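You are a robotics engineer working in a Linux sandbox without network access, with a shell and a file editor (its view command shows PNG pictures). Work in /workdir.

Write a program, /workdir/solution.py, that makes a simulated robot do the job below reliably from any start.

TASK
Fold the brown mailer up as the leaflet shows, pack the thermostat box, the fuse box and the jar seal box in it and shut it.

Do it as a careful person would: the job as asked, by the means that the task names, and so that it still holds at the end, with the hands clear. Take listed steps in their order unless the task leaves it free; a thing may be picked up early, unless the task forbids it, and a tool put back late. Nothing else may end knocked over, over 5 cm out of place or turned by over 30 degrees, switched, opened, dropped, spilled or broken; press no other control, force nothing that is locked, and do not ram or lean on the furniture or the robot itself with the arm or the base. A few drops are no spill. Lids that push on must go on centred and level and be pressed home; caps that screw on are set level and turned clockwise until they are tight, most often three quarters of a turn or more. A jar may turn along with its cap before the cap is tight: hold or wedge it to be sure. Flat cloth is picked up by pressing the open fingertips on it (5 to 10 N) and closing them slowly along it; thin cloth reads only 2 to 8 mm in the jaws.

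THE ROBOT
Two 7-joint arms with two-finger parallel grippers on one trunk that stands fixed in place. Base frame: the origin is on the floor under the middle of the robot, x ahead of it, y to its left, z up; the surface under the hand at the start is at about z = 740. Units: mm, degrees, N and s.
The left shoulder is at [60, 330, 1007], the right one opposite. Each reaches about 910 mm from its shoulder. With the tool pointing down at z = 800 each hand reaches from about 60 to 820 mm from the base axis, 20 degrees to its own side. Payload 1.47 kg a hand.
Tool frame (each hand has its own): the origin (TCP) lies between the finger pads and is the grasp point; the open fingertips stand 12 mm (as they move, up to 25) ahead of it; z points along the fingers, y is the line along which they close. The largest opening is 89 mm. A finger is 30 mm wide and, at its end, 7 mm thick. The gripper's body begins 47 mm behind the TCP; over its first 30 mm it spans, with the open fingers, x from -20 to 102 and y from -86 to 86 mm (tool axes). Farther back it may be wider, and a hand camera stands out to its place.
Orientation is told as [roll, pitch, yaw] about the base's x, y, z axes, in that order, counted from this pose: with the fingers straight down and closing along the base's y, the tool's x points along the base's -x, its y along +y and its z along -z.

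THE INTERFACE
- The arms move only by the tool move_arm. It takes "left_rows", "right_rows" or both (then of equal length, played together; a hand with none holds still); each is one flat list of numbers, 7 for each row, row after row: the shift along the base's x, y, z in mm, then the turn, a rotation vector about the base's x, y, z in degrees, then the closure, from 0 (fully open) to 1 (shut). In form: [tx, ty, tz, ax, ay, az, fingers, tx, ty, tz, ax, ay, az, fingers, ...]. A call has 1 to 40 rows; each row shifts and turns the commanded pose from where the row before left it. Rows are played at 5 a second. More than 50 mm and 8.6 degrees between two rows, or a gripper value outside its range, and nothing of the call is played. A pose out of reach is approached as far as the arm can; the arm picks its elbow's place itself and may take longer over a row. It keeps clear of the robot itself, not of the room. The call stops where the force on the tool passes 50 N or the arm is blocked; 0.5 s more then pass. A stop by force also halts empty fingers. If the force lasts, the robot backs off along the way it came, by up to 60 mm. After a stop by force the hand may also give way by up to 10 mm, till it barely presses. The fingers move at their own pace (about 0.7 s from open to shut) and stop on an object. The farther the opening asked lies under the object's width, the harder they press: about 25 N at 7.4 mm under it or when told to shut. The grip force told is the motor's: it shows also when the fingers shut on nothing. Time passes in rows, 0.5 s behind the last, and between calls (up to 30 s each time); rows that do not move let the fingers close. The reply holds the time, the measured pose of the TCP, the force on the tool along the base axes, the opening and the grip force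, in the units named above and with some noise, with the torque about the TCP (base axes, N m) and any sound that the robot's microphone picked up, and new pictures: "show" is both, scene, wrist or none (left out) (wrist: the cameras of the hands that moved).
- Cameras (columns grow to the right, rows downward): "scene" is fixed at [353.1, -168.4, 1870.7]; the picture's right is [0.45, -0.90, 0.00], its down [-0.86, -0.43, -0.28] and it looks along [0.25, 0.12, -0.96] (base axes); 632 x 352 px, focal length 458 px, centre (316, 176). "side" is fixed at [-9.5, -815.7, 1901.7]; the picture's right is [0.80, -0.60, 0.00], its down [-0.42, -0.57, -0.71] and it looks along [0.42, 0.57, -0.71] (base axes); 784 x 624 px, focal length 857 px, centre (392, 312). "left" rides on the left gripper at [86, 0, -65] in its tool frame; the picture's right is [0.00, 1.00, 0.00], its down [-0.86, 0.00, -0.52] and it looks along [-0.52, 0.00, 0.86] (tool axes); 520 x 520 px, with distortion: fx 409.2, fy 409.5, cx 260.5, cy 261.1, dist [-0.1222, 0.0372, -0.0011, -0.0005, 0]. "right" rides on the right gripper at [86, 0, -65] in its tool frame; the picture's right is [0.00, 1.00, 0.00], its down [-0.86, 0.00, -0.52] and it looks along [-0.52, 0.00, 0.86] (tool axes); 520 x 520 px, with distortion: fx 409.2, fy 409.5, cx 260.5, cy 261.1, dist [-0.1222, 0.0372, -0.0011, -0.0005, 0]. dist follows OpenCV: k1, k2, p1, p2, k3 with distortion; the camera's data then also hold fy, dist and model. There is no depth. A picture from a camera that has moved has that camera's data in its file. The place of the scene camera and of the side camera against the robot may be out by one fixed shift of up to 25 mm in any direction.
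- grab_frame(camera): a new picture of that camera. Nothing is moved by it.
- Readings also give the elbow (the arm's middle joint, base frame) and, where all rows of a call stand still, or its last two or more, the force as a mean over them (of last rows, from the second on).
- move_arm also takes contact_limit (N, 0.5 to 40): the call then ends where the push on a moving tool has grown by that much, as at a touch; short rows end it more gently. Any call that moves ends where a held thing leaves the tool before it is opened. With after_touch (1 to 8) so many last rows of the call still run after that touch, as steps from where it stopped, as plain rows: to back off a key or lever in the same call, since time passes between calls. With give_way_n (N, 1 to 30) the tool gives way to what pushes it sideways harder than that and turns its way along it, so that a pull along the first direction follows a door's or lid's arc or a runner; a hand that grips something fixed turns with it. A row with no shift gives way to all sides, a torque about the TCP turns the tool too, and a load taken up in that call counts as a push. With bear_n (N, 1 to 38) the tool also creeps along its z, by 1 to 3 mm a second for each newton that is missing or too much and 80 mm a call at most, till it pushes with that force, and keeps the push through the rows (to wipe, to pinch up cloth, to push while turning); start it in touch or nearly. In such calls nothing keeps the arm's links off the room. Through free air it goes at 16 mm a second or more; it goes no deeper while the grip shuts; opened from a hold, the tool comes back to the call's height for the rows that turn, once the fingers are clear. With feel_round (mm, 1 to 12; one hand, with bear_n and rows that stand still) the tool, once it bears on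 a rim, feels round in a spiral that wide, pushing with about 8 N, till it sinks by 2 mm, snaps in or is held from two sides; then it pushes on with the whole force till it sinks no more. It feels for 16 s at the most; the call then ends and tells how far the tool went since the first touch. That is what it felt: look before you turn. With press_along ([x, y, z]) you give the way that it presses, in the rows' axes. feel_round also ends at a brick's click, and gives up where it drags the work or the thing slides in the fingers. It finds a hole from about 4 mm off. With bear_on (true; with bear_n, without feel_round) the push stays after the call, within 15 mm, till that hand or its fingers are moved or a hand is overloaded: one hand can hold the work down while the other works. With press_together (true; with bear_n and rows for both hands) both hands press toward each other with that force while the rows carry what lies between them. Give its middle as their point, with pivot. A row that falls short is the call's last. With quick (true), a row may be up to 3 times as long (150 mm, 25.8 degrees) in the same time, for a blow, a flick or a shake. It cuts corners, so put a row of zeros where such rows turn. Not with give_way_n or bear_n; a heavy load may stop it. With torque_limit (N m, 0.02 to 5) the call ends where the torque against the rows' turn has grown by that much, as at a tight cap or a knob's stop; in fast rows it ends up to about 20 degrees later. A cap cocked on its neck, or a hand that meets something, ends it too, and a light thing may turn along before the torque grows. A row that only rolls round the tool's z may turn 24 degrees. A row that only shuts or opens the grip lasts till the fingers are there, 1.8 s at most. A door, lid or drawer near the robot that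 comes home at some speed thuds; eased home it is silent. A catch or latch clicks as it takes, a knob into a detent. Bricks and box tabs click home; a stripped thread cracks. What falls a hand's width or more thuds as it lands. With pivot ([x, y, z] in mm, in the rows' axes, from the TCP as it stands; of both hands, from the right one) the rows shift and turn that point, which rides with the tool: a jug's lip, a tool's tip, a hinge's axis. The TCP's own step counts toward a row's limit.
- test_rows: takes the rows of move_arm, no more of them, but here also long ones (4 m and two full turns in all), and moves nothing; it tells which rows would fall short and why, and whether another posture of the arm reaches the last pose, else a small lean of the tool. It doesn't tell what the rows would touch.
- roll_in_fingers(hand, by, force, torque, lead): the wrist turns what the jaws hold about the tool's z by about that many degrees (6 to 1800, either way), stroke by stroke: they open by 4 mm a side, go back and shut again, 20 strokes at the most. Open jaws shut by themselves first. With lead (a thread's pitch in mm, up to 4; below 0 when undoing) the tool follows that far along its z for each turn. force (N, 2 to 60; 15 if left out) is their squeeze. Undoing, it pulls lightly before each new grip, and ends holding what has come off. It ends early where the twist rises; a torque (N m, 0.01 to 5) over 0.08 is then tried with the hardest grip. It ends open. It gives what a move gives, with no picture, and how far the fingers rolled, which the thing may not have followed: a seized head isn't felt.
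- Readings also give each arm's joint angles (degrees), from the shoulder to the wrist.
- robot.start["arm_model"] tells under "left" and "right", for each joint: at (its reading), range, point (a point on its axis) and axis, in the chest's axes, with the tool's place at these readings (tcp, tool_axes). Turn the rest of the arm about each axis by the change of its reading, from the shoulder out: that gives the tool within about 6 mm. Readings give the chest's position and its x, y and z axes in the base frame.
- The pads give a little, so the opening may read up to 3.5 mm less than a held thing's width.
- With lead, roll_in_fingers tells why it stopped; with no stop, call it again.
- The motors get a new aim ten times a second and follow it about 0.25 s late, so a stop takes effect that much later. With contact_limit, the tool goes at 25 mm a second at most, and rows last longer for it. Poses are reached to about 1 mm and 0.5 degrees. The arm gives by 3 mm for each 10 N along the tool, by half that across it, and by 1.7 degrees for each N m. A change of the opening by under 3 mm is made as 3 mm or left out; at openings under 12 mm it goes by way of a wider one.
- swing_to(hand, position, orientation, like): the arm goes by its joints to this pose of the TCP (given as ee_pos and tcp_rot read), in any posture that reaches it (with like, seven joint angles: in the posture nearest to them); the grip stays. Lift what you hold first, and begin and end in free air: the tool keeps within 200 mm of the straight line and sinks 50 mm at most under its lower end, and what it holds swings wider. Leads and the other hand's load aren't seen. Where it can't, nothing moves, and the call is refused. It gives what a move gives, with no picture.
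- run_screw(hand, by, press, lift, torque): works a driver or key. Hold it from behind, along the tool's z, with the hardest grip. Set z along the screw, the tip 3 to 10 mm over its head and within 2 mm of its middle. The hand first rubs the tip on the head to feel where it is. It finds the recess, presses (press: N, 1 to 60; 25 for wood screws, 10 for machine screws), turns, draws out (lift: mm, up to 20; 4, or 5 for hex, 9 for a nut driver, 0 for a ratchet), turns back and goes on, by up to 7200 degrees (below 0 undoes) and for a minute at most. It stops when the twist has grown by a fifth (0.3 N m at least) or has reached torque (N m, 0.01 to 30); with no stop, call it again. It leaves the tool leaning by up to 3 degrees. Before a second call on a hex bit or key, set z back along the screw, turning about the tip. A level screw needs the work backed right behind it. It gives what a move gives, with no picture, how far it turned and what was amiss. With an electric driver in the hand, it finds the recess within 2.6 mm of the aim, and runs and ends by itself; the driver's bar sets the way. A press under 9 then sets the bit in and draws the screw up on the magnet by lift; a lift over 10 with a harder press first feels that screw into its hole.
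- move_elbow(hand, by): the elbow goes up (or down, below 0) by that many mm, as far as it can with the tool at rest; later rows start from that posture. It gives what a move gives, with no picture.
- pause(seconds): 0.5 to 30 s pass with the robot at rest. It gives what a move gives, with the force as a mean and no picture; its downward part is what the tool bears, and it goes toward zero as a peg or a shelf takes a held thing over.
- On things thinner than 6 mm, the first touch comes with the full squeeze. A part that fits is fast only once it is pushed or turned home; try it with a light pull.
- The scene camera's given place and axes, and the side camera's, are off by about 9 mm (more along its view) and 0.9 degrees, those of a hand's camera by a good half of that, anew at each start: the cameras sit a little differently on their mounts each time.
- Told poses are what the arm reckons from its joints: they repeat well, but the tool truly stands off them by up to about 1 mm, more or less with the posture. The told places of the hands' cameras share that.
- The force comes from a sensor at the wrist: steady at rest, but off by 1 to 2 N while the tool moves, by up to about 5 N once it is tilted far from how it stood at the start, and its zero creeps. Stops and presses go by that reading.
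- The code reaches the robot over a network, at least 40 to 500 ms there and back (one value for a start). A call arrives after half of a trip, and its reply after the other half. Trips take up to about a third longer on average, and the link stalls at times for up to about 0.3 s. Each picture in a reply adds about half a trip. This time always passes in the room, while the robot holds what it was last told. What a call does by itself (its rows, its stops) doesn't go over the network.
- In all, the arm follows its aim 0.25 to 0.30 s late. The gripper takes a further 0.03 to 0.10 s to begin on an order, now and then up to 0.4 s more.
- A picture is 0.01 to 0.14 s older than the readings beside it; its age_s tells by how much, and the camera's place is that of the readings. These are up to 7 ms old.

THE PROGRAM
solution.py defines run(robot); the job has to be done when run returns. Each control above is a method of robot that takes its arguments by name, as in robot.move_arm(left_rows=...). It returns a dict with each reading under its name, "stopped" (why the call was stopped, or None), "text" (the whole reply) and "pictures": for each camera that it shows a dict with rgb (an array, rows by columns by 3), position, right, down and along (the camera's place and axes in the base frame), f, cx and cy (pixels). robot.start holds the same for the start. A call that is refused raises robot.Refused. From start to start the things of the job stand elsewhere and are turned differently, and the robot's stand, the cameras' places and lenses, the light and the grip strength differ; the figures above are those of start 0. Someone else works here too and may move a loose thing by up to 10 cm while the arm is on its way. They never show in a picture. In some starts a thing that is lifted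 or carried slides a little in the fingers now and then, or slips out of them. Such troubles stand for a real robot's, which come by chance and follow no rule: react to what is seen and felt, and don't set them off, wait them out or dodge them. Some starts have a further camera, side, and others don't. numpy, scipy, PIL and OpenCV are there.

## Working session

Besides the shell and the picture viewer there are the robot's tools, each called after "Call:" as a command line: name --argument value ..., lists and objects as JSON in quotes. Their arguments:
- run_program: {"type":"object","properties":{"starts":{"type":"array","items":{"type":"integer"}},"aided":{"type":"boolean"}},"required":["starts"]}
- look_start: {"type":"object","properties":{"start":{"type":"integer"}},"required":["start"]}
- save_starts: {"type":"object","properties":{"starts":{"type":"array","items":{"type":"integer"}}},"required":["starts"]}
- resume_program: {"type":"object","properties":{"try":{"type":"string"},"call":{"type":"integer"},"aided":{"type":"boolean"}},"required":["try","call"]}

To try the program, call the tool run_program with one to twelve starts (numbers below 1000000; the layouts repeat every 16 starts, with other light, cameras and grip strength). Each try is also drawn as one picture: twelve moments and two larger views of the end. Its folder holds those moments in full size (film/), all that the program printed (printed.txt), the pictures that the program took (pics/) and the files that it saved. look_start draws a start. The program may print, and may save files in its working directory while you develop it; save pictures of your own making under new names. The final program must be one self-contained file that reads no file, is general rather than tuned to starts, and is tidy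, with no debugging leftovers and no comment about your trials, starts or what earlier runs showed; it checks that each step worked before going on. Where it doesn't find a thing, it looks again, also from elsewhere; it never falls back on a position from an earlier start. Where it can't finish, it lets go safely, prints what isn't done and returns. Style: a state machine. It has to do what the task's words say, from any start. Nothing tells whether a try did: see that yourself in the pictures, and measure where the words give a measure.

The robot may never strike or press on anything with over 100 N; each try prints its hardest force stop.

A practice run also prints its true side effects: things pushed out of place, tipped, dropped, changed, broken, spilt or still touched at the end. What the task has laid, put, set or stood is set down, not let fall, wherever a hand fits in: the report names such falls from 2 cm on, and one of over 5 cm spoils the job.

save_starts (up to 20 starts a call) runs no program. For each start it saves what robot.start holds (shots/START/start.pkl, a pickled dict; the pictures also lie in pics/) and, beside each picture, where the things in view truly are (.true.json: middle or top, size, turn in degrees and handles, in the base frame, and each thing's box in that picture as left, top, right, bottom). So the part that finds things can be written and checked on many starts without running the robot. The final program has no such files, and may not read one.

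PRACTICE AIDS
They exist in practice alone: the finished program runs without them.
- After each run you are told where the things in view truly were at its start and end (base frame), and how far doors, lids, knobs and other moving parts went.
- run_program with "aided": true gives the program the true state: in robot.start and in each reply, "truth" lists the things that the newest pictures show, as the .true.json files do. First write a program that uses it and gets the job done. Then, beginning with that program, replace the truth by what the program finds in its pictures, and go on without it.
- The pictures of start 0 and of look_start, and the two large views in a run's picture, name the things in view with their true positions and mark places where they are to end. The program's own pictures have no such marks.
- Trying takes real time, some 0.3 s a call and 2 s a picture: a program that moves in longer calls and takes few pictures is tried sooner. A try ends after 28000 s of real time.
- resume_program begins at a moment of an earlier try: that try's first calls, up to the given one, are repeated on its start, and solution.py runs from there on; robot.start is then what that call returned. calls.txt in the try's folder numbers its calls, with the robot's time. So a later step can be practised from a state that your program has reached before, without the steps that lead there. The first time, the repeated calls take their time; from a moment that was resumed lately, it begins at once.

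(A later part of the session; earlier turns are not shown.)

Call:
run_program --starts '[99,100,101,105,107,109]' --aided true

```text
start 99: the program ran to its end; ended at 869 s after 422 calls; force stops 0; side effects: none; picture: runs/091_start99/film.png
truly, at the start (base frame, mm): brown mailer middle [650.0, 200.0, 741.0], turned -94.0 degrees; thermostat box middle [742.0, -243.0, 758.0], turned -155.0 degrees; brown mailer inside top [654.0, 199.0, 743.0], turned -94.0 degrees; fuse box middle [708.0, -170.0, 758.0], turned -155.0 degrees; jar seal box middle [674.0, -98.0, 758.0], turned -155.0 degrees; brown mailer right front ear middle [565.0, 95.0, 741.0], turned to -0.0 degrees (shut 90.0, open 0.0); brown mailer front wall middle [572.0, 206.0, 741.0], turned to 0.0 degrees (shut 90.0, open 0.0); yellow plug middle [680.0, -566.0, 746.0], turned 90.0 degrees; yellow plug middle [680.0, -524.0, 746.0], turned 90.0 degrees; brown mailer right outer wall middle [640.0, 77.0, 741.0], turned to -0.0 degrees (shut 90.0, open 0.0); brown mailer left front ear middle [582.0, 316.0, 741.0], turned to -0.0 degrees (shut 90.0, open 0.0); brown mailer right wall top middle [637.0, 45.0, 741.0], turned to -0.0 degrees (shut 90.0, open 0.0); brown mailer right inner wall middle [635.0, 14.0, 741.0], turned to -0.0 degrees (shut 90.0, open 0.0); machine base middle [751.0, -750.0, 763.0], turned -90.0 degrees; blue plug middle [680.0, -481.0, 746.0], turned 90.0 degrees; blue plug middle [680.0, -439.0, 746.0], turned 90.0 degrees
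truly, at the end (base frame, mm): brown mailer middle [609.0, 115.0, 741.0], turned -86.0 degrees; thermostat box middle [612.0, 120.0, 751.0], turned -175.0 degrees; brown mailer inside top [613.0, 115.0, 743.0], turned -86.0 degrees; fuse box middle [607.0, 162.0, 751.0], turned -175.0 degrees; jar seal box middle [613.0, 73.0, 751.0], turned -176.0 degrees; brown mailer right wall top middle [616.0, 25.0, 799.0], turned to 92.6 degrees (shut 90.0, open 0.0); brown mailer left wall top middle [602.0, 205.0, 799.0], turned to 92.1 degrees (shut 90.0, open 0.0); brown mailer right front ear middle [588.0, 23.0, 769.0], turned to 89.4 degrees (shut 90.0, open 0.0); brown mailer right outer wall middle [616.0, 21.0, 771.0], turned to 89.5 degrees (shut 90.0, open 0.0); brown mailer left outer wall middle [602.0, 208.0, 771.0], turned to 89.5 degrees (shut 90.0, open 0.0); brown mailer right lid wing middle [616.0, 33.0, 776.0], turned to 89.8 degrees (shut 90.0, open 0.0); brown mailer left lid wing middle [604.0, 197.0, 776.0], turned to 89.8 degrees (shut 90.0, open 0.0); brown mailer right inner wall middle [615.0, 29.0, 771.0], turned to 86.7 degrees (shut 90.0, open 0.0); brown mailer left inner wall middle [603.0, 201.0, 771.0], turned to 87.2 degrees (shut 90.0, open 0.0); brown mailer left front ear middle [574.0, 203.0, 769.0], turned to 89.4 degrees (shut 90.0, open 0.0); brown mailer left back ear middle [629.0, 207.0, 769.0], turned to 89.4 degrees (shut 90.0, open 0.0)
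truly, parts that move: brown mailer right front ear turns from 90 (shut) to 0 (open) degrees: -0 at the start, -30.9 to 156 on the way, 89.4 at the end; brown mailer front wall turns from 90 (shut) to 0 (open) degrees: 0 at the start, 0 to 147.9 on the way, 89.1 at the end; brown mailer right outer wall turns from 90 (shut) to 0 (open) degrees: -0 at the start, -0.5 to 90.4 on the way, 89.5 at the end; brown mailer left front ear turns from 90 (shut) to 0 (open) degrees: -0 at the start, -30.9 to 155.3 on the way, 89.4 at the end; brown mailer right wall top turns from 90 (shut) to 0 (open) degrees: -0 at the start, -0.1 to 98.7 on the way, 92.6 at the end; brown mailer right inner wall turns from 90 (shut) to 0 (open) degrees: -0 at the start, -0 to 108.9 on the way, 86.7 at the end; brown mailer left outer wall turns from 90 (shut) to 0 (open) degrees: -0 at the start, -0 to 90.4 on the way, 89.5 at the end; brown mailer left wall top turns from 90 (shut) to 0 (open) degrees: -0 at the start, -0 to 94 on the way, 92.1 at the end
The mailer is folded, packed and shut.

start 100: the program ran to its end; ended at 947 s after 481 calls; force stops 0; side effects: none; picture: runs/091_start100/film.png
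truly, at the start (base frame, mm): brown mailer middle [573.0, 161.0, 741.0], turned -99.0 degrees; thermostat box middle [598.0, -121.0, 758.0], turned 101.0 degrees; brown mailer inside top [577.0, 160.0, 743.0], turned -99.0 degrees; fuse box middle [677.0, -105.0, 758.0], turned 101.0 degrees; jar seal box middle [755.0, -89.0, 758.0], turned 101.0 degrees; blue plug middle [580.0, -439.0, 746.0], turned 90.0 degrees; spares order board middle [682.0, -104.0, 745.0], turned 101.0 degrees; blue lead middle [669.0, -460.0, 743.0]; blue plug middle [580.0, -481.0, 746.0], turned 90.0 degrees; brown mailer right inner wall middle [543.0, -23.0, 741.0], turned to -0.0 degrees (shut 90.0, open 0.0); yellow plug middle [580.0, -524.0, 746.0], turned 90.0 degrees; brown mailer front wall middle [496.0, 173.0, 741.0], turned to 0.0 degrees (shut 90.0, open 0.0); brown mailer left front ear middle [515.0, 282.0, 741.0], turned to -0.0 degrees (shut 90.0, open 0.0); brown mailer right wall top middle [548.0, 8.0, 741.0], turned to -0.0 degrees (shut 90.0, open 0.0); yellow lead middle [669.0, -545.0, 743.0]; brown mailer right front ear middle [480.0, 63.0, 741.0], turned to -0.0 degrees (shut 90.0, open 0.0)
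truly, at the end (base frame, mm): brown mailer middle [571.0, 119.0, 741.0], turned -87.0 degrees; thermostat box middle [576.0, 119.0, 751.0], turned 4.0 degrees; brown mailer inside top [575.0, 120.0, 743.0], turned -87.0 degrees; fuse box middle [570.0, 164.0, 751.0], turned -177.0 degrees; jar seal box middle [577.0, 78.0, 751.0], turned 4.0 degrees; brown mailer right wall top middle [576.0, 29.0, 799.0], turned to 92.7 degrees (shut 90.0, open 0.0); brown mailer left wall top middle [566.0, 209.0, 799.0], turned to 92.1 degrees (shut 90.0, open 0.0); brown mailer right front ear middle [548.0, 28.0, 769.0], turned to 89.4 degrees (shut 90.0, open 0.0); brown mailer left outer wall middle [566.0, 213.0, 771.0], turned to 89.5 degrees (shut 90.0, open 0.0); brown mailer right outer wall middle [577.0, 26.0, 771.0], turned to 89.5 degrees (shut 90.0, open 0.0); brown mailer right lid wing middle [577.0, 37.0, 776.0], turned to 88.9 degrees (shut 90.0, open 0.0); brown mailer left lid wing middle [568.0, 202.0, 776.0], turned to 88.9 degrees (shut 90.0, open 0.0); brown mailer right inner wall middle [576.0, 33.0, 771.0], turned to 86.6 degrees (shut 90.0, open 0.0); brown mailer left inner wall middle [566.0, 206.0, 771.0], turned to 87.2 degrees (shut 90.0, open 0.0); brown mailer left front ear middle [538.0, 208.0, 769.0], turned to 89.4 degrees (shut 90.0, open 0.0); brown mailer left back ear middle [593.0, 211.0, 769.0], turned to 89.4 degrees (shut 90.0, open 0.0)
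truly, parts that move: brown mailer right inner wall turns from 90 (shut) to 0 (open) degrees: -0 at the start, -0 to 106.9 on the way, 86.6 at the end; brown mailer front wall turns from 90 (shut) to 0 (open) degrees: 0 at the start, 0 to 150.6 on the way, 89.1 at the end; brown mailer left front ear turns from 90 (shut) to 0 (open) degrees: -0 at the start, -41.5 to 155.4 on the way, 89.4 at the end; brown mailer right wall top turns from 90 (shut) to 0 (open) degrees: -0 at the start, -0.1 to 98.9 on the way, 92.7 at the end; brown mailer right front ear turns from 90 (shut) to 0 (open) degrees: -0 at the start, -41.5 to 155 on the way, 89.4 at the end; brown mailer left outer wall turns from 90 (shut) to 0 (open) degrees: -0 at the start, -0 to 90.4 on the way, 89.5 at the end; brown mailer left wall top turns from 90 (shut) to 0 (open) degrees: -0 at the start, -0.1 to 98 on the way, 92.1 at the end; brown mailer back wall turns from 90 (shut) to 0 (open) degrees: -0 at the start, -0 to 160.1 on the way, 91.3 at the end
pack: the right hand stopped: stopped in row 22 (right hand): the held thing left the tool; the commanded pose is now the measured one
The mailer is folded, packed and shut.

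start 101: the program ran to its end; ended at 990 s after 450 calls; force stops 0; side effects: none; picture: runs/091_start101/film.png
truly, at the start (base frame, mm): brown mailer middle [600.0, 157.0, 741.0], turned -92.0 degrees; thermostat box middle [747.0, -275.0, 758.0], turned -133.0 degrees; brown mailer inside top [604.0, 157.0, 743.0], turned -92.0 degrees; fuse box middle [688.0, -221.0, 758.0], turned -133.0 degrees; jar seal box middle [629.0, -167.0, 758.0], turned -133.0 degrees; brown mailer front wall middle [523.0, 160.0, 741.0], turned to 0.0 degrees (shut 90.0, open 0.0); brown mailer right front ear middle [519.0, 49.0, 741.0], turned to -0.0 degrees (shut 90.0, open 0.0); brown mailer left front ear middle [528.0, 271.0, 741.0], turned to -0.0 degrees (shut 90.0, open 0.0); brown mailer right outer wall middle [595.0, 34.0, 741.0], turned to -0.0 degrees (shut 90.0, open 0.0); brown mailer right wall top middle [594.0, 2.0, 741.0], turned to -0.0 degrees (shut 90.0, open 0.0); brown mailer left outer wall middle [605.0, 279.0, 741.0], turned to -0.0 degrees (shut 90.0, open 0.0); brown mailer right inner wall middle [593.0, -30.0, 741.0], turned to -0.0 degrees (shut 90.0, open 0.0); brown mailer back wall middle [679.0, 154.0, 741.0], turned to -0.0 degrees (shut 90.0, open 0.0); brown mailer left wall top middle [607.0, 311.0, 741.0], turned to -0.0 degrees (shut 90.0, open 0.0); brown mailer right back ear middle [672.0, 42.0, 741.0], turned to 0.0 degrees (shut 90.0, open 0.0); brown mailer left inner wall middle [608.0, 343.0, 741.0], turned to -0.0 degrees (shut 90.0, open 0.0)
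truly, at the end (base frame, mm): brown mailer middle [570.0, 121.0, 741.0], turned -86.0 degrees; thermostat box middle [571.0, 126.0, 751.0], turned -176.0 degrees; fuse box middle [570.0, 168.0, 751.0], turned -177.0 degrees; jar seal box middle [574.0, 79.0, 751.0], turned -175.0 degrees; brown mailer right wall top middle [576.0, 31.0, 799.0], turned to 92.8 degrees (shut 90.0, open 0.0); brown mailer left wall top middle [564.0, 211.0, 799.0], turned to 92.5 degrees (shut 90.0, open 0.0); brown mailer right outer wall middle [577.0, 28.0, 771.0], turned to 89.5 degrees (shut 90.0, open 0.0); brown mailer right lid wing middle [577.0, 40.0, 776.0], turned to 90.5 degrees (shut 90.0, open 0.0); brown mailer left outer wall middle [563.0, 215.0, 771.0], turned to 89.5 degrees (shut 90.0, open 0.0); brown mailer left lid wing middle [565.0, 204.0, 776.0], turned to 88.9 degrees (shut 90.0, open 0.0); brown mailer right inner wall middle [576.0, 35.0, 771.0], turned to 86.5 degrees (shut 90.0, open 0.0); brown mailer left inner wall middle [564.0, 208.0, 771.0], turned to 86.8 degrees (shut 90.0, open 0.0); brown mailer left front ear middle [536.0, 209.0, 769.0], turned to 89.4 degrees (shut 90.0, open 0.0); brown mailer left back ear middle [591.0, 213.0, 769.0], turned to 89.4 degrees (shut 90.0, open 0.0); brown mailer right back ear middle [603.0, 33.0, 769.0], turned to 89.4 degrees (shut 90.0, open 0.0); brown mailer lid middle [570.0, 121.0, 797.0], turned to 91.3 degrees (shut 90.0, open 0.0)
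truly, parts that move: brown mailer front wall turns from 90 (shut) to 0 (open) degrees: 0 at the start, 0 to 149 on the way, 89.1 at the end; brown mailer right front ear turns from 90 (shut) to 0 (open) degrees: -0 at the start, -35.3 to 155.4 on the way, 89.4 at the end; brown mailer left front ear turns from 90 (shut) to 0 (open) degrees: -0 at the start, -35.3 to 155.9 on the way, 89.4 at the end; brown mailer right outer wall turns from 90 (shut) to 0 (open) degrees: -0 at the start, -0.4 to 90.4 on the way, 89.5 at the end; brown mailer right wall top turns from 90 (shut) to 0 (open) degrees: -0 at the start, -0.1 to 98.4 on the way, 92.8 at the end; brown mailer left outer wall turns from 90 (shut) to 0 (open) degrees: -0 at the start, -0 to 90.4 on the way, 89.5 at the end; brown mailer right inner wall turns from 90 (shut) to 0 (open) degrees: -0 at the start, -0 to 108.7 on the way, 86.5 at the end; brown mailer back wall turns from 90 (shut) to 0 (open) degrees: -0 at the start, -0 to 93.1 on the way, 91.3 at the end
pack: the right hand stopped: stopped in row 4 (right hand): the held thing left the tool; the commanded pose is now the measured one
The mailer is folded, packed and shut.

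start 105: the program ran to its end; ended at 1302 s after 565 calls; force stops 0; side effects: none; picture: runs/091_start105/film.png
truly, at the start (base frame, mm): brown mailer middle [571.0, 224.0, 741.0], turned -92.0 degrees; thermostat box middle [732.0, 11.0, 758.0], turned -13.0 degrees; brown mailer inside top [575.0, 224.0, 743.0], turned -92.0 degrees; fuse box middle [714.0, -67.0, 758.0], turned -13.0 degrees; jar seal box middle [696.0, -145.0, 758.0], turned -13.0 degrees; yellow plug middle [580.0, -516.0, 746.0], turned 90.0 degrees; machine base middle [651.0, -700.0, 763.0], turned -90.0 degrees; yellow plug middle [580.0, -474.0, 746.0], turned 90.0 degrees; blue plug middle [580.0, -431.0, 746.0], turned 90.0 degrees; yellow lead middle [669.0, -496.0, 743.0]; brown mailer front wall middle [493.0, 226.0, 741.0], turned to 0.0 degrees (shut 90.0, open 0.0); brown mailer left front ear middle [498.0, 337.0, 741.0], turned to -0.0 degrees (shut 90.0, open 0.0); blue plug middle [580.0, -389.0, 746.0], turned 90.0 degrees; red plug middle [580.0, -884.0, 746.0], turned 90.0 degrees; brown mailer right front ear middle [491.0, 115.0, 741.0], turned to -0.0 degrees (shut 90.0, open 0.0); blue lead middle [669.0, -411.0, 743.0]
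truly, at the end (base frame, mm): brown mailer middle [572.0, 115.0, 741.0], turned -87.0 degrees; thermostat box middle [573.0, 119.0, 751.0], turned 3.0 degrees; brown mailer inside top [576.0, 115.0, 743.0], turned -87.0 degrees; fuse box middle [570.0, 163.0, 751.0], turned 3.0 degrees; jar seal box middle [575.0, 71.0, 751.0], turned 3.0 degrees; brown mailer right wall top middle [576.0, 25.0, 799.0], turned to 92.7 degrees (shut 90.0, open 0.0); brown mailer left wall top middle [567.0, 205.0, 799.0], turned to 92.5 degrees (shut 90.0, open 0.0); brown mailer right front ear middle [548.0, 24.0, 769.0], turned to 89.4 degrees (shut 90.0, open 0.0); brown mailer right outer wall middle [576.0, 22.0, 771.0], turned to 89.5 degrees (shut 90.0, open 0.0); brown mailer right lid wing middle [577.0, 33.0, 776.0], turned to 88.9 degrees (shut 90.0, open 0.0); brown mailer left outer wall middle [567.0, 209.0, 771.0], turned to 89.5 degrees (shut 90.0, open 0.0); brown mailer left lid wing middle [569.0, 198.0, 776.0], turned to 88.9 degrees (shut 90.0, open 0.0); brown mailer right inner wall middle [576.0, 29.0, 771.0], turned to 86.6 degrees (shut 90.0, open 0.0); brown mailer left inner wall middle [567.0, 201.0, 771.0], turned to 86.8 degrees (shut 90.0, open 0.0); brown mailer left front ear middle [539.0, 204.0, 769.0], turned to 89.4 degrees (shut 90.0, open 0.0); brown mailer left back ear middle [594.0, 207.0, 769.0], turned to 89.4 degrees (shut 90.0, open 0.0)
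truly, parts that move: brown mailer front wall turns from 90 (shut) to 0 (open) degrees: 0 at the start, 0 to 149.5 on the way, 89.1 at the end; brown mailer left front ear turns from 90 (shut) to 0 (open) degrees: -0 at the start, -37.1 to 156 on the way, 89.4 at the end; brown mailer right front ear turns from 90 (shut) to 0 (open) degrees: -0 at the start, -37.1 to 154.8 on the way, 89.4 at the end; brown mailer left outer wall turns from 90 (shut) to 0 (open) degrees: -0 at the start, -0 to 90.4 on the way, 89.5 at the end; brown mailer back wall turns from 90 (shut) to 0 (open) degrees: -0 at the start, -0.4 to 95.1 on the way, 91.3 at the end; brown mailer left wall top turns from 90 (shut) to 0 (open) degrees: -0 at the start, -0 to 98.3 on the way, 92.5 at the end; brown mailer right outer wall turns from 90 (shut) to 0 (open) degrees: -0 at the start, -0.1 to 90.4 on the way, 89.5 at the end; brown mailer left back ear turns from 90 (shut) to 0 (open) degrees: 0 at the start, -75 to 153.3 on the way, 89.4 at the end
back wall: the left hand has not got the card
    REACH #218 left hand out of reach, approached as far as the arm can: row 1 (row 1: the arm is stretched; short by 4.0 mm and 1.0 degrees) [621.1 496.  864.8] [ 137.5  -84.5 -109.1   21.3  -22.4  1
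left side: the left hand stopped: out of reach
    REACH #224 left hand out of reach, approached as far as the arm can: row 1 (row 1: the arm is stretched; short by 14.0 mm and 0.0 degrees) [620.5 496.8 865.6] [ 137.4  -84.6 -108.4   21.2  -23.1  
    REACH #225 left hand out of reach, approached as far as the arm can: row 2 (row 2: the arm is stretched; short by 40.0 mm and 0.0 degrees) [618.8 496.4 905.4] [ 137.4  -81.4 -107.6   20.6  -21.7  
    REACH #226 left hand out of reach, approached as far as the arm can: row 1 (row 1: the arm is stretched; short by 34.0 mm and 0.0 degrees) [613.6 502.5 911.2] [ 135.5  -78.6 -116.3   24.3  -13.4  
    REACH #228 left hand out of reach, approached as far as the arm can: row 1 (row 1: the arm is stretched; short by 18.0 mm and 0.0 degrees) [612.6 501.7 925.6] [ -36.7   72.9   17.3   20.8   27.   
    REACH #250 left hand out of reach, approached as far as the arm can: row 1 (row 1: the arm is stretched; short by 4.0 mm and 0.0 degrees) [618.7 497.1 863.3] [ 137.   -81.7 -122.2   24.4  -10.4  1
left side: the left hand stopped: out of reach
    REACH #255 left hand out of reach, approached as far as the arm can: row 1 (row 1: the arm is stretched; short by 13.0 mm and 0.0 degrees) [618.3 498.1 865. ] [ 137.7  -81.8 -123.4   22.9   -9.5  
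    REACH #256 left hand out of reach, approached as far as the arm can: row 1 (row 1: the arm is stretched; short by 10.0 mm and 0.0 degrees) [616.9 496.9 894.1] [ 137.2  -79.4 -122.1   23.4   -8.9  
    REACH #257 left hand out of reach, approached as far as the arm can: row 1 (row 1: the arm is stretched; short by 25.0 mm and 0.0 degrees) [610.9 504.4 902.2] [ 138.3  -79.9 -122.3   19.3   -9.   
    REACH #259 left hand out of reach, approached as far as the arm can: row 1 (row 1: the arm is stretched; short by 14.0 mm and 0.0 degrees) [608.  503.8 926. ] [ -34.6   72.3    2.4   21.    39.7  
pack: the right hand stopped: stopped in row 4 (right hand): the held thing left the tool; the commanded pose is now the measured one
The mailer is folded, packed and shut.

start 107: the program ran to its end; ended at 1000 s after 468 calls; force stops 0; side effects: none; picture: runs/091_start107/film.png
truly, at the start (base frame, mm): brown mailer middle [570.0, 276.0, 741.0], turned -52.0 degrees; thermostat box middle [720.0, -125.0, 758.0], turned -104.0 degrees; brown mailer inside top [573.0, 279.0, 743.0], turned -52.0 degrees; fuse box middle [643.0, -105.0, 758.0], turned -104.0 degrees; jar seal box middle [565.0, -86.0, 758.0], turned -104.0 degrees; yellow plug middle [580.0, -516.0, 746.0], turned 90.0 degrees; machine base middle [651.0, -700.0, 763.0], turned -90.0 degrees; yellow plug middle [580.0, -474.0, 746.0], turned 90.0 degrees; blue plug middle [580.0, -431.0, 746.0], turned 90.0 degrees; yellow lead middle [669.0, -495.0, 743.0]; blue plug middle [580.0, -389.0, 746.0], turned 90.0 degrees; brown mailer left front ear middle [441.0, 316.0, 741.0], turned to -0.0 degrees (shut 90.0, open 0.0); brown mailer front wall middle [509.0, 228.0,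 741.0], turned to 0.0 degrees (shut 90.0, open 0.0); blue lead middle [669.0, -410.0, 743.0]; brown mailer left outer wall middle [494.0, 372.0, 741.0], turned to -0.0 degrees (shut 90.0, open 0.0); brown mailer left wall top middle [474.0, 397.0, 741.0], turned to -0.0 degrees (shut 90.0, open 0.0)
truly, at the end (base frame, mm): brown mailer middle [566.0, 122.0, 741.0], turned -86.0 degrees; thermostat box middle [565.0, 126.0, 751.0], turned -176.0 degrees; brown mailer inside top [570.0, 123.0, 743.0], turned -86.0 degrees; fuse box middle [563.0, 170.0, 751.0], turned -176.0 degrees; jar seal box middle [572.0, 77.0, 751.0], turned -175.0 degrees; brown mailer right wall top middle [572.0, 32.0, 799.0], turned to 92.7 degrees (shut 90.0, open 0.0); brown mailer left wall top middle [559.0, 212.0, 799.0], turned to 92.8 degrees (shut 90.0, open 0.0); brown mailer right front ear middle [544.0, 30.0, 769.0], turned to 89.4 degrees (shut 90.0, open 0.0); brown mailer right outer wall middle [572.0, 29.0, 771.0], turned to 89.5 degrees (shut 90.0, open 0.0); brown mailer right lid wing middle [573.0, 40.0, 776.0], turned to 88.9 degrees (shut 90.0, open 0.0); brown mailer left outer wall middle [559.0, 216.0, 771.0], turned to 89.5 degrees (shut 90.0, open 0.0); brown mailer left lid wing middle [561.0, 205.0, 776.0], turned to 88.9 degrees (shut 90.0, open 0.0); brown mailer right inner wall middle [572.0, 36.0, 771.0], turned to 86.6 degrees (shut 90.0, open 0.0); brown mailer left inner wall middle [559.0, 208.0, 771.0], turned to 86.5 degrees (shut 90.0, open 0.0); brown mailer left front ear middle [531.0, 210.0, 769.0], turned to 89.4 degrees (shut 90.0, open 0.0); brown mailer left back ear middle [586.0, 214.0, 769.0], turned to 89.4 degrees (shut 90.0, open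 0.0)
truly, parts that move: brown mailer left front ear turns from 90 (shut) to 0 (open) degrees: -0 at the start, -41.9 to 157.8 on the way, 89.4 at the end; brown mailer front wall turns from 90 (shut) to 0 (open) degrees: 0 at the start, 0 to 150.8 on the way, 89.1 at the end; brown mailer left outer wall turns from 90 (shut) to 0 (open) degrees: -0 at the start, -0 to 90.4 on the way, 89.5 at the end; brown mailer left wall top turns from 90 (shut) to 0 (open) degrees: -0 at the start, -0.1 to 98.8 on the way, 92.8 at the end; brown mailer left inner wall turns from 90 (shut) to 0 (open) degrees: -0 at the start, -0 to 105.7 on the way, 86.5 at the end; brown mailer left back ear turns from 90 (shut) to 0 (open) degrees: 0 at the start, -69.1 to 149.8 on the way, 89.4 at the end; brown mailer back wall turns from 90 (shut) to 0 (open) degrees: -0 at the start, -0 to 160 on the way, 91.3 at the end; brown mailer left lid wing turns from 90 (shut) to 0 (open) degrees: 0 at the start, -42 to 164.7 on the way, 88.9 at the end
pack: the right hand stopped: stopped in row 4 (right hand): the held thing left the tool; the commanded pose is now the measured one
The mailer is folded, packed and shut.

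start 109: the program ran to its end; ended at 804 s after 412 calls; force stops 0; side effects: none; picture: runs/091_start109/film.png
truly, at the start (base frame, mm): brown mailer middle [655.0, 239.0, 741.0], turned -91.0 degrees; thermostat box middle [724.0, -70.0, 758.0], turned -7.0 degrees; brown mailer inside top [659.0, 239.0, 743.0], turned -91.0 degrees; fuse box middle [715.0, -149.0, 758.0], turned -7.0 degrees; jar seal box middle [706.0, -229.0, 758.0], turned -7.0 degrees; brown mailer front wall middle [577.0, 241.0, 741.0], turned to 0.0 degrees (shut 90.0, open 0.0); brown mailer right front ear middle [575.0, 130.0, 741.0], turned to -0.0 degrees (shut 90.0, open 0.0); yellow plug middle [680.0, -566.0, 746.0], turned 90.0 degrees; brown mailer left front ear middle [581.0, 352.0, 741.0], turned to -0.0 degrees (shut 90.0, open 0.0); yellow plug middle [680.0, -524.0, 746.0], turned 90.0 degrees; brown mailer right outer wall middle [652.0, 117.0, 741.0], turned to -0.0 degrees (shut 90.0, open 0.0); brown mailer right wall top middle [651.0, 85.0, 741.0], turned to -0.0 degrees (shut 90.0, open 0.0); blue plug middle [680.0, -481.0, 746.0], turned 90.0 degrees; brown mailer right inner wall middle [650.0, 53.0, 741.0], turned to -0.0 degrees (shut 90.0, open 0.0); machine base middle [751.0, -750.0, 763.0], turned -90.0 degrees; brown mailer left outer wall middle [658.0, 362.0, 741.0], turned to -0.0 degrees (shut 90.0, open 0.0)
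truly, at the end (base frame, mm): brown mailer middle [604.0, 132.0, 741.0], turned -86.0 degrees; thermostat box middle [607.0, 137.0, 751.0], turned 4.0 degrees; brown mailer inside top [608.0, 132.0, 743.0], turned -86.0 degrees; fuse box middle [603.0, 182.0, 751.0], turned 4.0 degrees; jar seal box middle [610.0, 89.0, 751.0], turned 4.0 degrees; brown mailer right wall top middle [611.0, 42.0, 799.0], turned to 92.8 degrees (shut 90.0, open 0.0); brown mailer left wall top middle [598.0, 222.0, 800.0], turned to 84.0 degrees (shut 90.0, open 0.0); brown mailer right front ear middle [583.0, 40.0, 769.0], turned to 89.4 degrees (shut 90.0, open 0.0); brown mailer right outer wall middle [611.0, 38.0, 771.0], turned to 89.5 degrees (shut 90.0, open 0.0); brown mailer right lid wing middle [611.0, 49.0, 776.0], turned to 88.9 degrees (shut 90.0, open 0.0); brown mailer left outer wall middle [598.0, 225.0, 771.0], turned to 89.5 degrees (shut 90.0, open 0.0); brown mailer right inner wall middle [610.0, 45.0, 771.0], turned to 86.5 degrees (shut 90.0, open 0.0); brown mailer left lid wing middle [600.0, 214.0, 776.0], turned to 89.0 degrees (shut 90.0, open 0.0); brown mailer left inner wall middle [598.0, 218.0, 772.0], turned to 95.2 degrees (shut 90.0, open 0.0); brown mailer left front ear middle [570.0, 220.0, 769.0], turned to 89.4 degrees (shut 90.0, open 0.0); brown mailer left back ear middle [625.0, 223.0, 769.0], turned to 89.4 degrees (shut 90.0, open 0.0)
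truly, parts that move: brown mailer front wall turns from 90 (shut) to 0 (open) degrees: 0 at the start, 0 to 148.4 on the way, 89.1 at the end; brown mailer right front ear turns from 90 (shut) to 0 (open) degrees: -0 at the start, -32.5 to 156.6 on the way, 89.4 at the end; brown mailer left front ear turns from 90 (shut) to 0 (open) degrees: -0 at the start, -32.5 to 156.2 on the way, 89.4 at the end; brown mailer right outer wall turns from 90 (shut) to 0 (open) degrees: -0 at the start, -0.4 to 90.4 on the way, 89.5 at the end; brown mailer right wall top turns from 90 (shut) to 0 (open) degrees: -0 at the start, -0.1 to 98.9 on the way, 92.8 at the end; brown mailer right inner wall turns from 90 (shut) to 0 (open) degrees: -0 at the start, -0 to 109.2 on the way, 86.5 at the end; brown mailer left outer wall turns from 90 (shut) to 0 (open) degrees: -0 at the start, -0 to 90.4 on the way, 89.5 at the end; brown mailer back wall turns from 90 (shut) to 0 (open) degrees: -0 at the start, -0 to 92.9 on the way, 91.3 at the end
The mailer is folded, packed and shut.
```

```bash
cd /workdir && cp -r src src_ok6; for s in 100 101 105 107; do grep -v SWING runs/091_start$s/full.txt | grep -B3 -A6 "left the tool" | grep -E "gripped|spot|STATE|refine" | sed -E 's/\.0\b//g; s/  +/ /g; s/ F \[[^]]*\]//' | cut -c1-90 | tr '\n' '|'; echo; echo; done; grep -A1 -E "^(touched|pressed|lifted)" runs/091_start109/full.txt | tr '\n' '\r' | sed 's/\r      true/ ||/g' | tr '\r' '\n' | sed -E 's/\.0\b//g; s/ (w.|TK|LID|e..|B|F)=[-0-9]+//g; s/\(\[[^)]*\)//; s/ t=[0-9]+//' | head -3;  grep -B7 "not got the card" runs/091_start105/full.txt | cut -c1-130
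```

```text
 spot jar seal box p76 [757. -89.4 750.1 101.3] 1.00 [ 2. -0.4 0.3]| refine fuse box p77 [ 677.7 -105. 750.1 101.4] 1.00 [0.7 0. 0.4]|gripped t=584 #303 r [ 95.5 -225.6 17.6] gap 33.5 |STATE pack t=612 #312 | spot fuse box p81 [ 554. -142.1 750. 47.2] 1.00 [ 1. -0.1 0.2]| spot jar seal box p81 [757. -89.5 750.1 101.3] 0.97 [ 2. -0.5 0.3]| refine fuse box p82 [ 555.2 -141.8 750. 47.2] 1.00 [2.2 0.2 0.2]|gripped t=643 #325 r [ -27.5 -256. 17.7] gap 33.5 |

 spot thermostat box p80 [ 749.1 -276.5 750.2 47.7] 0.97 [ 2.1 -1.5 0.7]| refine thermostat box p81 [ 748.7 -276.5 750.2 47.6] 1.00 [ 1.7 -1.5 0.6]|gripped t=698 #319 r [ 155. -401.9 17.9] gap 27.6 |STATE pack t=719 #327 | spot thermostat box p85 [ 726.7 -261.4 750.2 50.1] 0.99 [ 2.7 -1.4 0.1]| refine thermostat box p86 [ 726.5 -261.3 750.2 50. ] 1.00 [ 2.5 -1.3 0. ]|gripped t=755 #341 r [ 136.5 -388.7 18.6] gap 27.6 |

 refine thermostat box p101 [ 695.2 -162.2 750.1 167.2] 1.00 [ 0.2 -2.2 0.2]|gripped t=1001 #433 r [ 110.5 -284.8 17.5] gap 27.5 |STATE pack t=1034 #446 | spot thermostat box p107 [ 552.1 -113.7 739.9 2.8] 0.46 [ 0.1 -2.7 -0.2]| refine thermostat box p108 [ 552.9 -112.5 739.9 2.5] 0.58 [ 0.9 -1.5 -0.5]|gripped t=1070 #459 r [ -25.3 -231.2 7.8] gap 27.5 |

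 refine thermostat box p81 [ 722.9 -125.7 750.2 76.3] 1.00 [ 2.9 -0.7 0.3]|gripped t=695 #327 r [ 140. -252.5 18.3] gap 27.6 |STATE pack t=736 #342 | spot thermostat box p87 [ 555.8 -119.6 749.9 4.3] 1.00 [ 1.8 -0.6 0.3]| refine thermostat box p88 [ 555.4 -119.4 749.9 4.7] 1.00 [ 1.4 -0.4 0.7]|gripped t=770 #355 r [ -25.5 -241. 17.3] gap 27.6 |

touched #196 l [-2.7 87.8 69.7] F [-0.1  0.   0.5] gap 0  ||  LI=100 LO=90 LT=79 
pressed #198 l [-1.9 86.5 68.2] F [-2.5  0.6 17. ] gap 0 ['heard: click'] ||  LI=93 LO=90 LT=86 
lifted #200 l [-2.8 88.  98.7] F [-0.1 -0.1 -0.2] gap 0  ||  LI=92 LO=90 LT=87 
    SWING left t=181 [  58.4  -55.   -97.6  100.3    8.7   85.9 -101.4] -> [ 58.3 -57.1 -96.5  99.9   7.   86.  -99.9] [-0.5  0.7 
    see p22 sl [554.6 292.1  20.1] err [-0.4  0.1  0.1] 0.97 
tilted t=194 #79 l [132.3 128.5  43.4] F [-0.4 -0.2  0.4] gap 49.9 
      true ([555.0, 290.0, 755.0], 20.0) F=90 RO=7 eLF=-17 eRF=-17 {'left inner wall': 41.0}
level t=199 #82 r [-49.5 -32.4  31.4] F [ 0.3 -1.  -0.3] gap 3.2 
late pinch t=203 #84 l [131.   89.8  11.4] F [-1.9 -2.9  0.1] gap 4.9 
pinch t=205 #85 l [131.   89.8  11.4] F [-1.7 -3.2  0.2] gap 4.9 
back wall: the left hand has not got the card
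```

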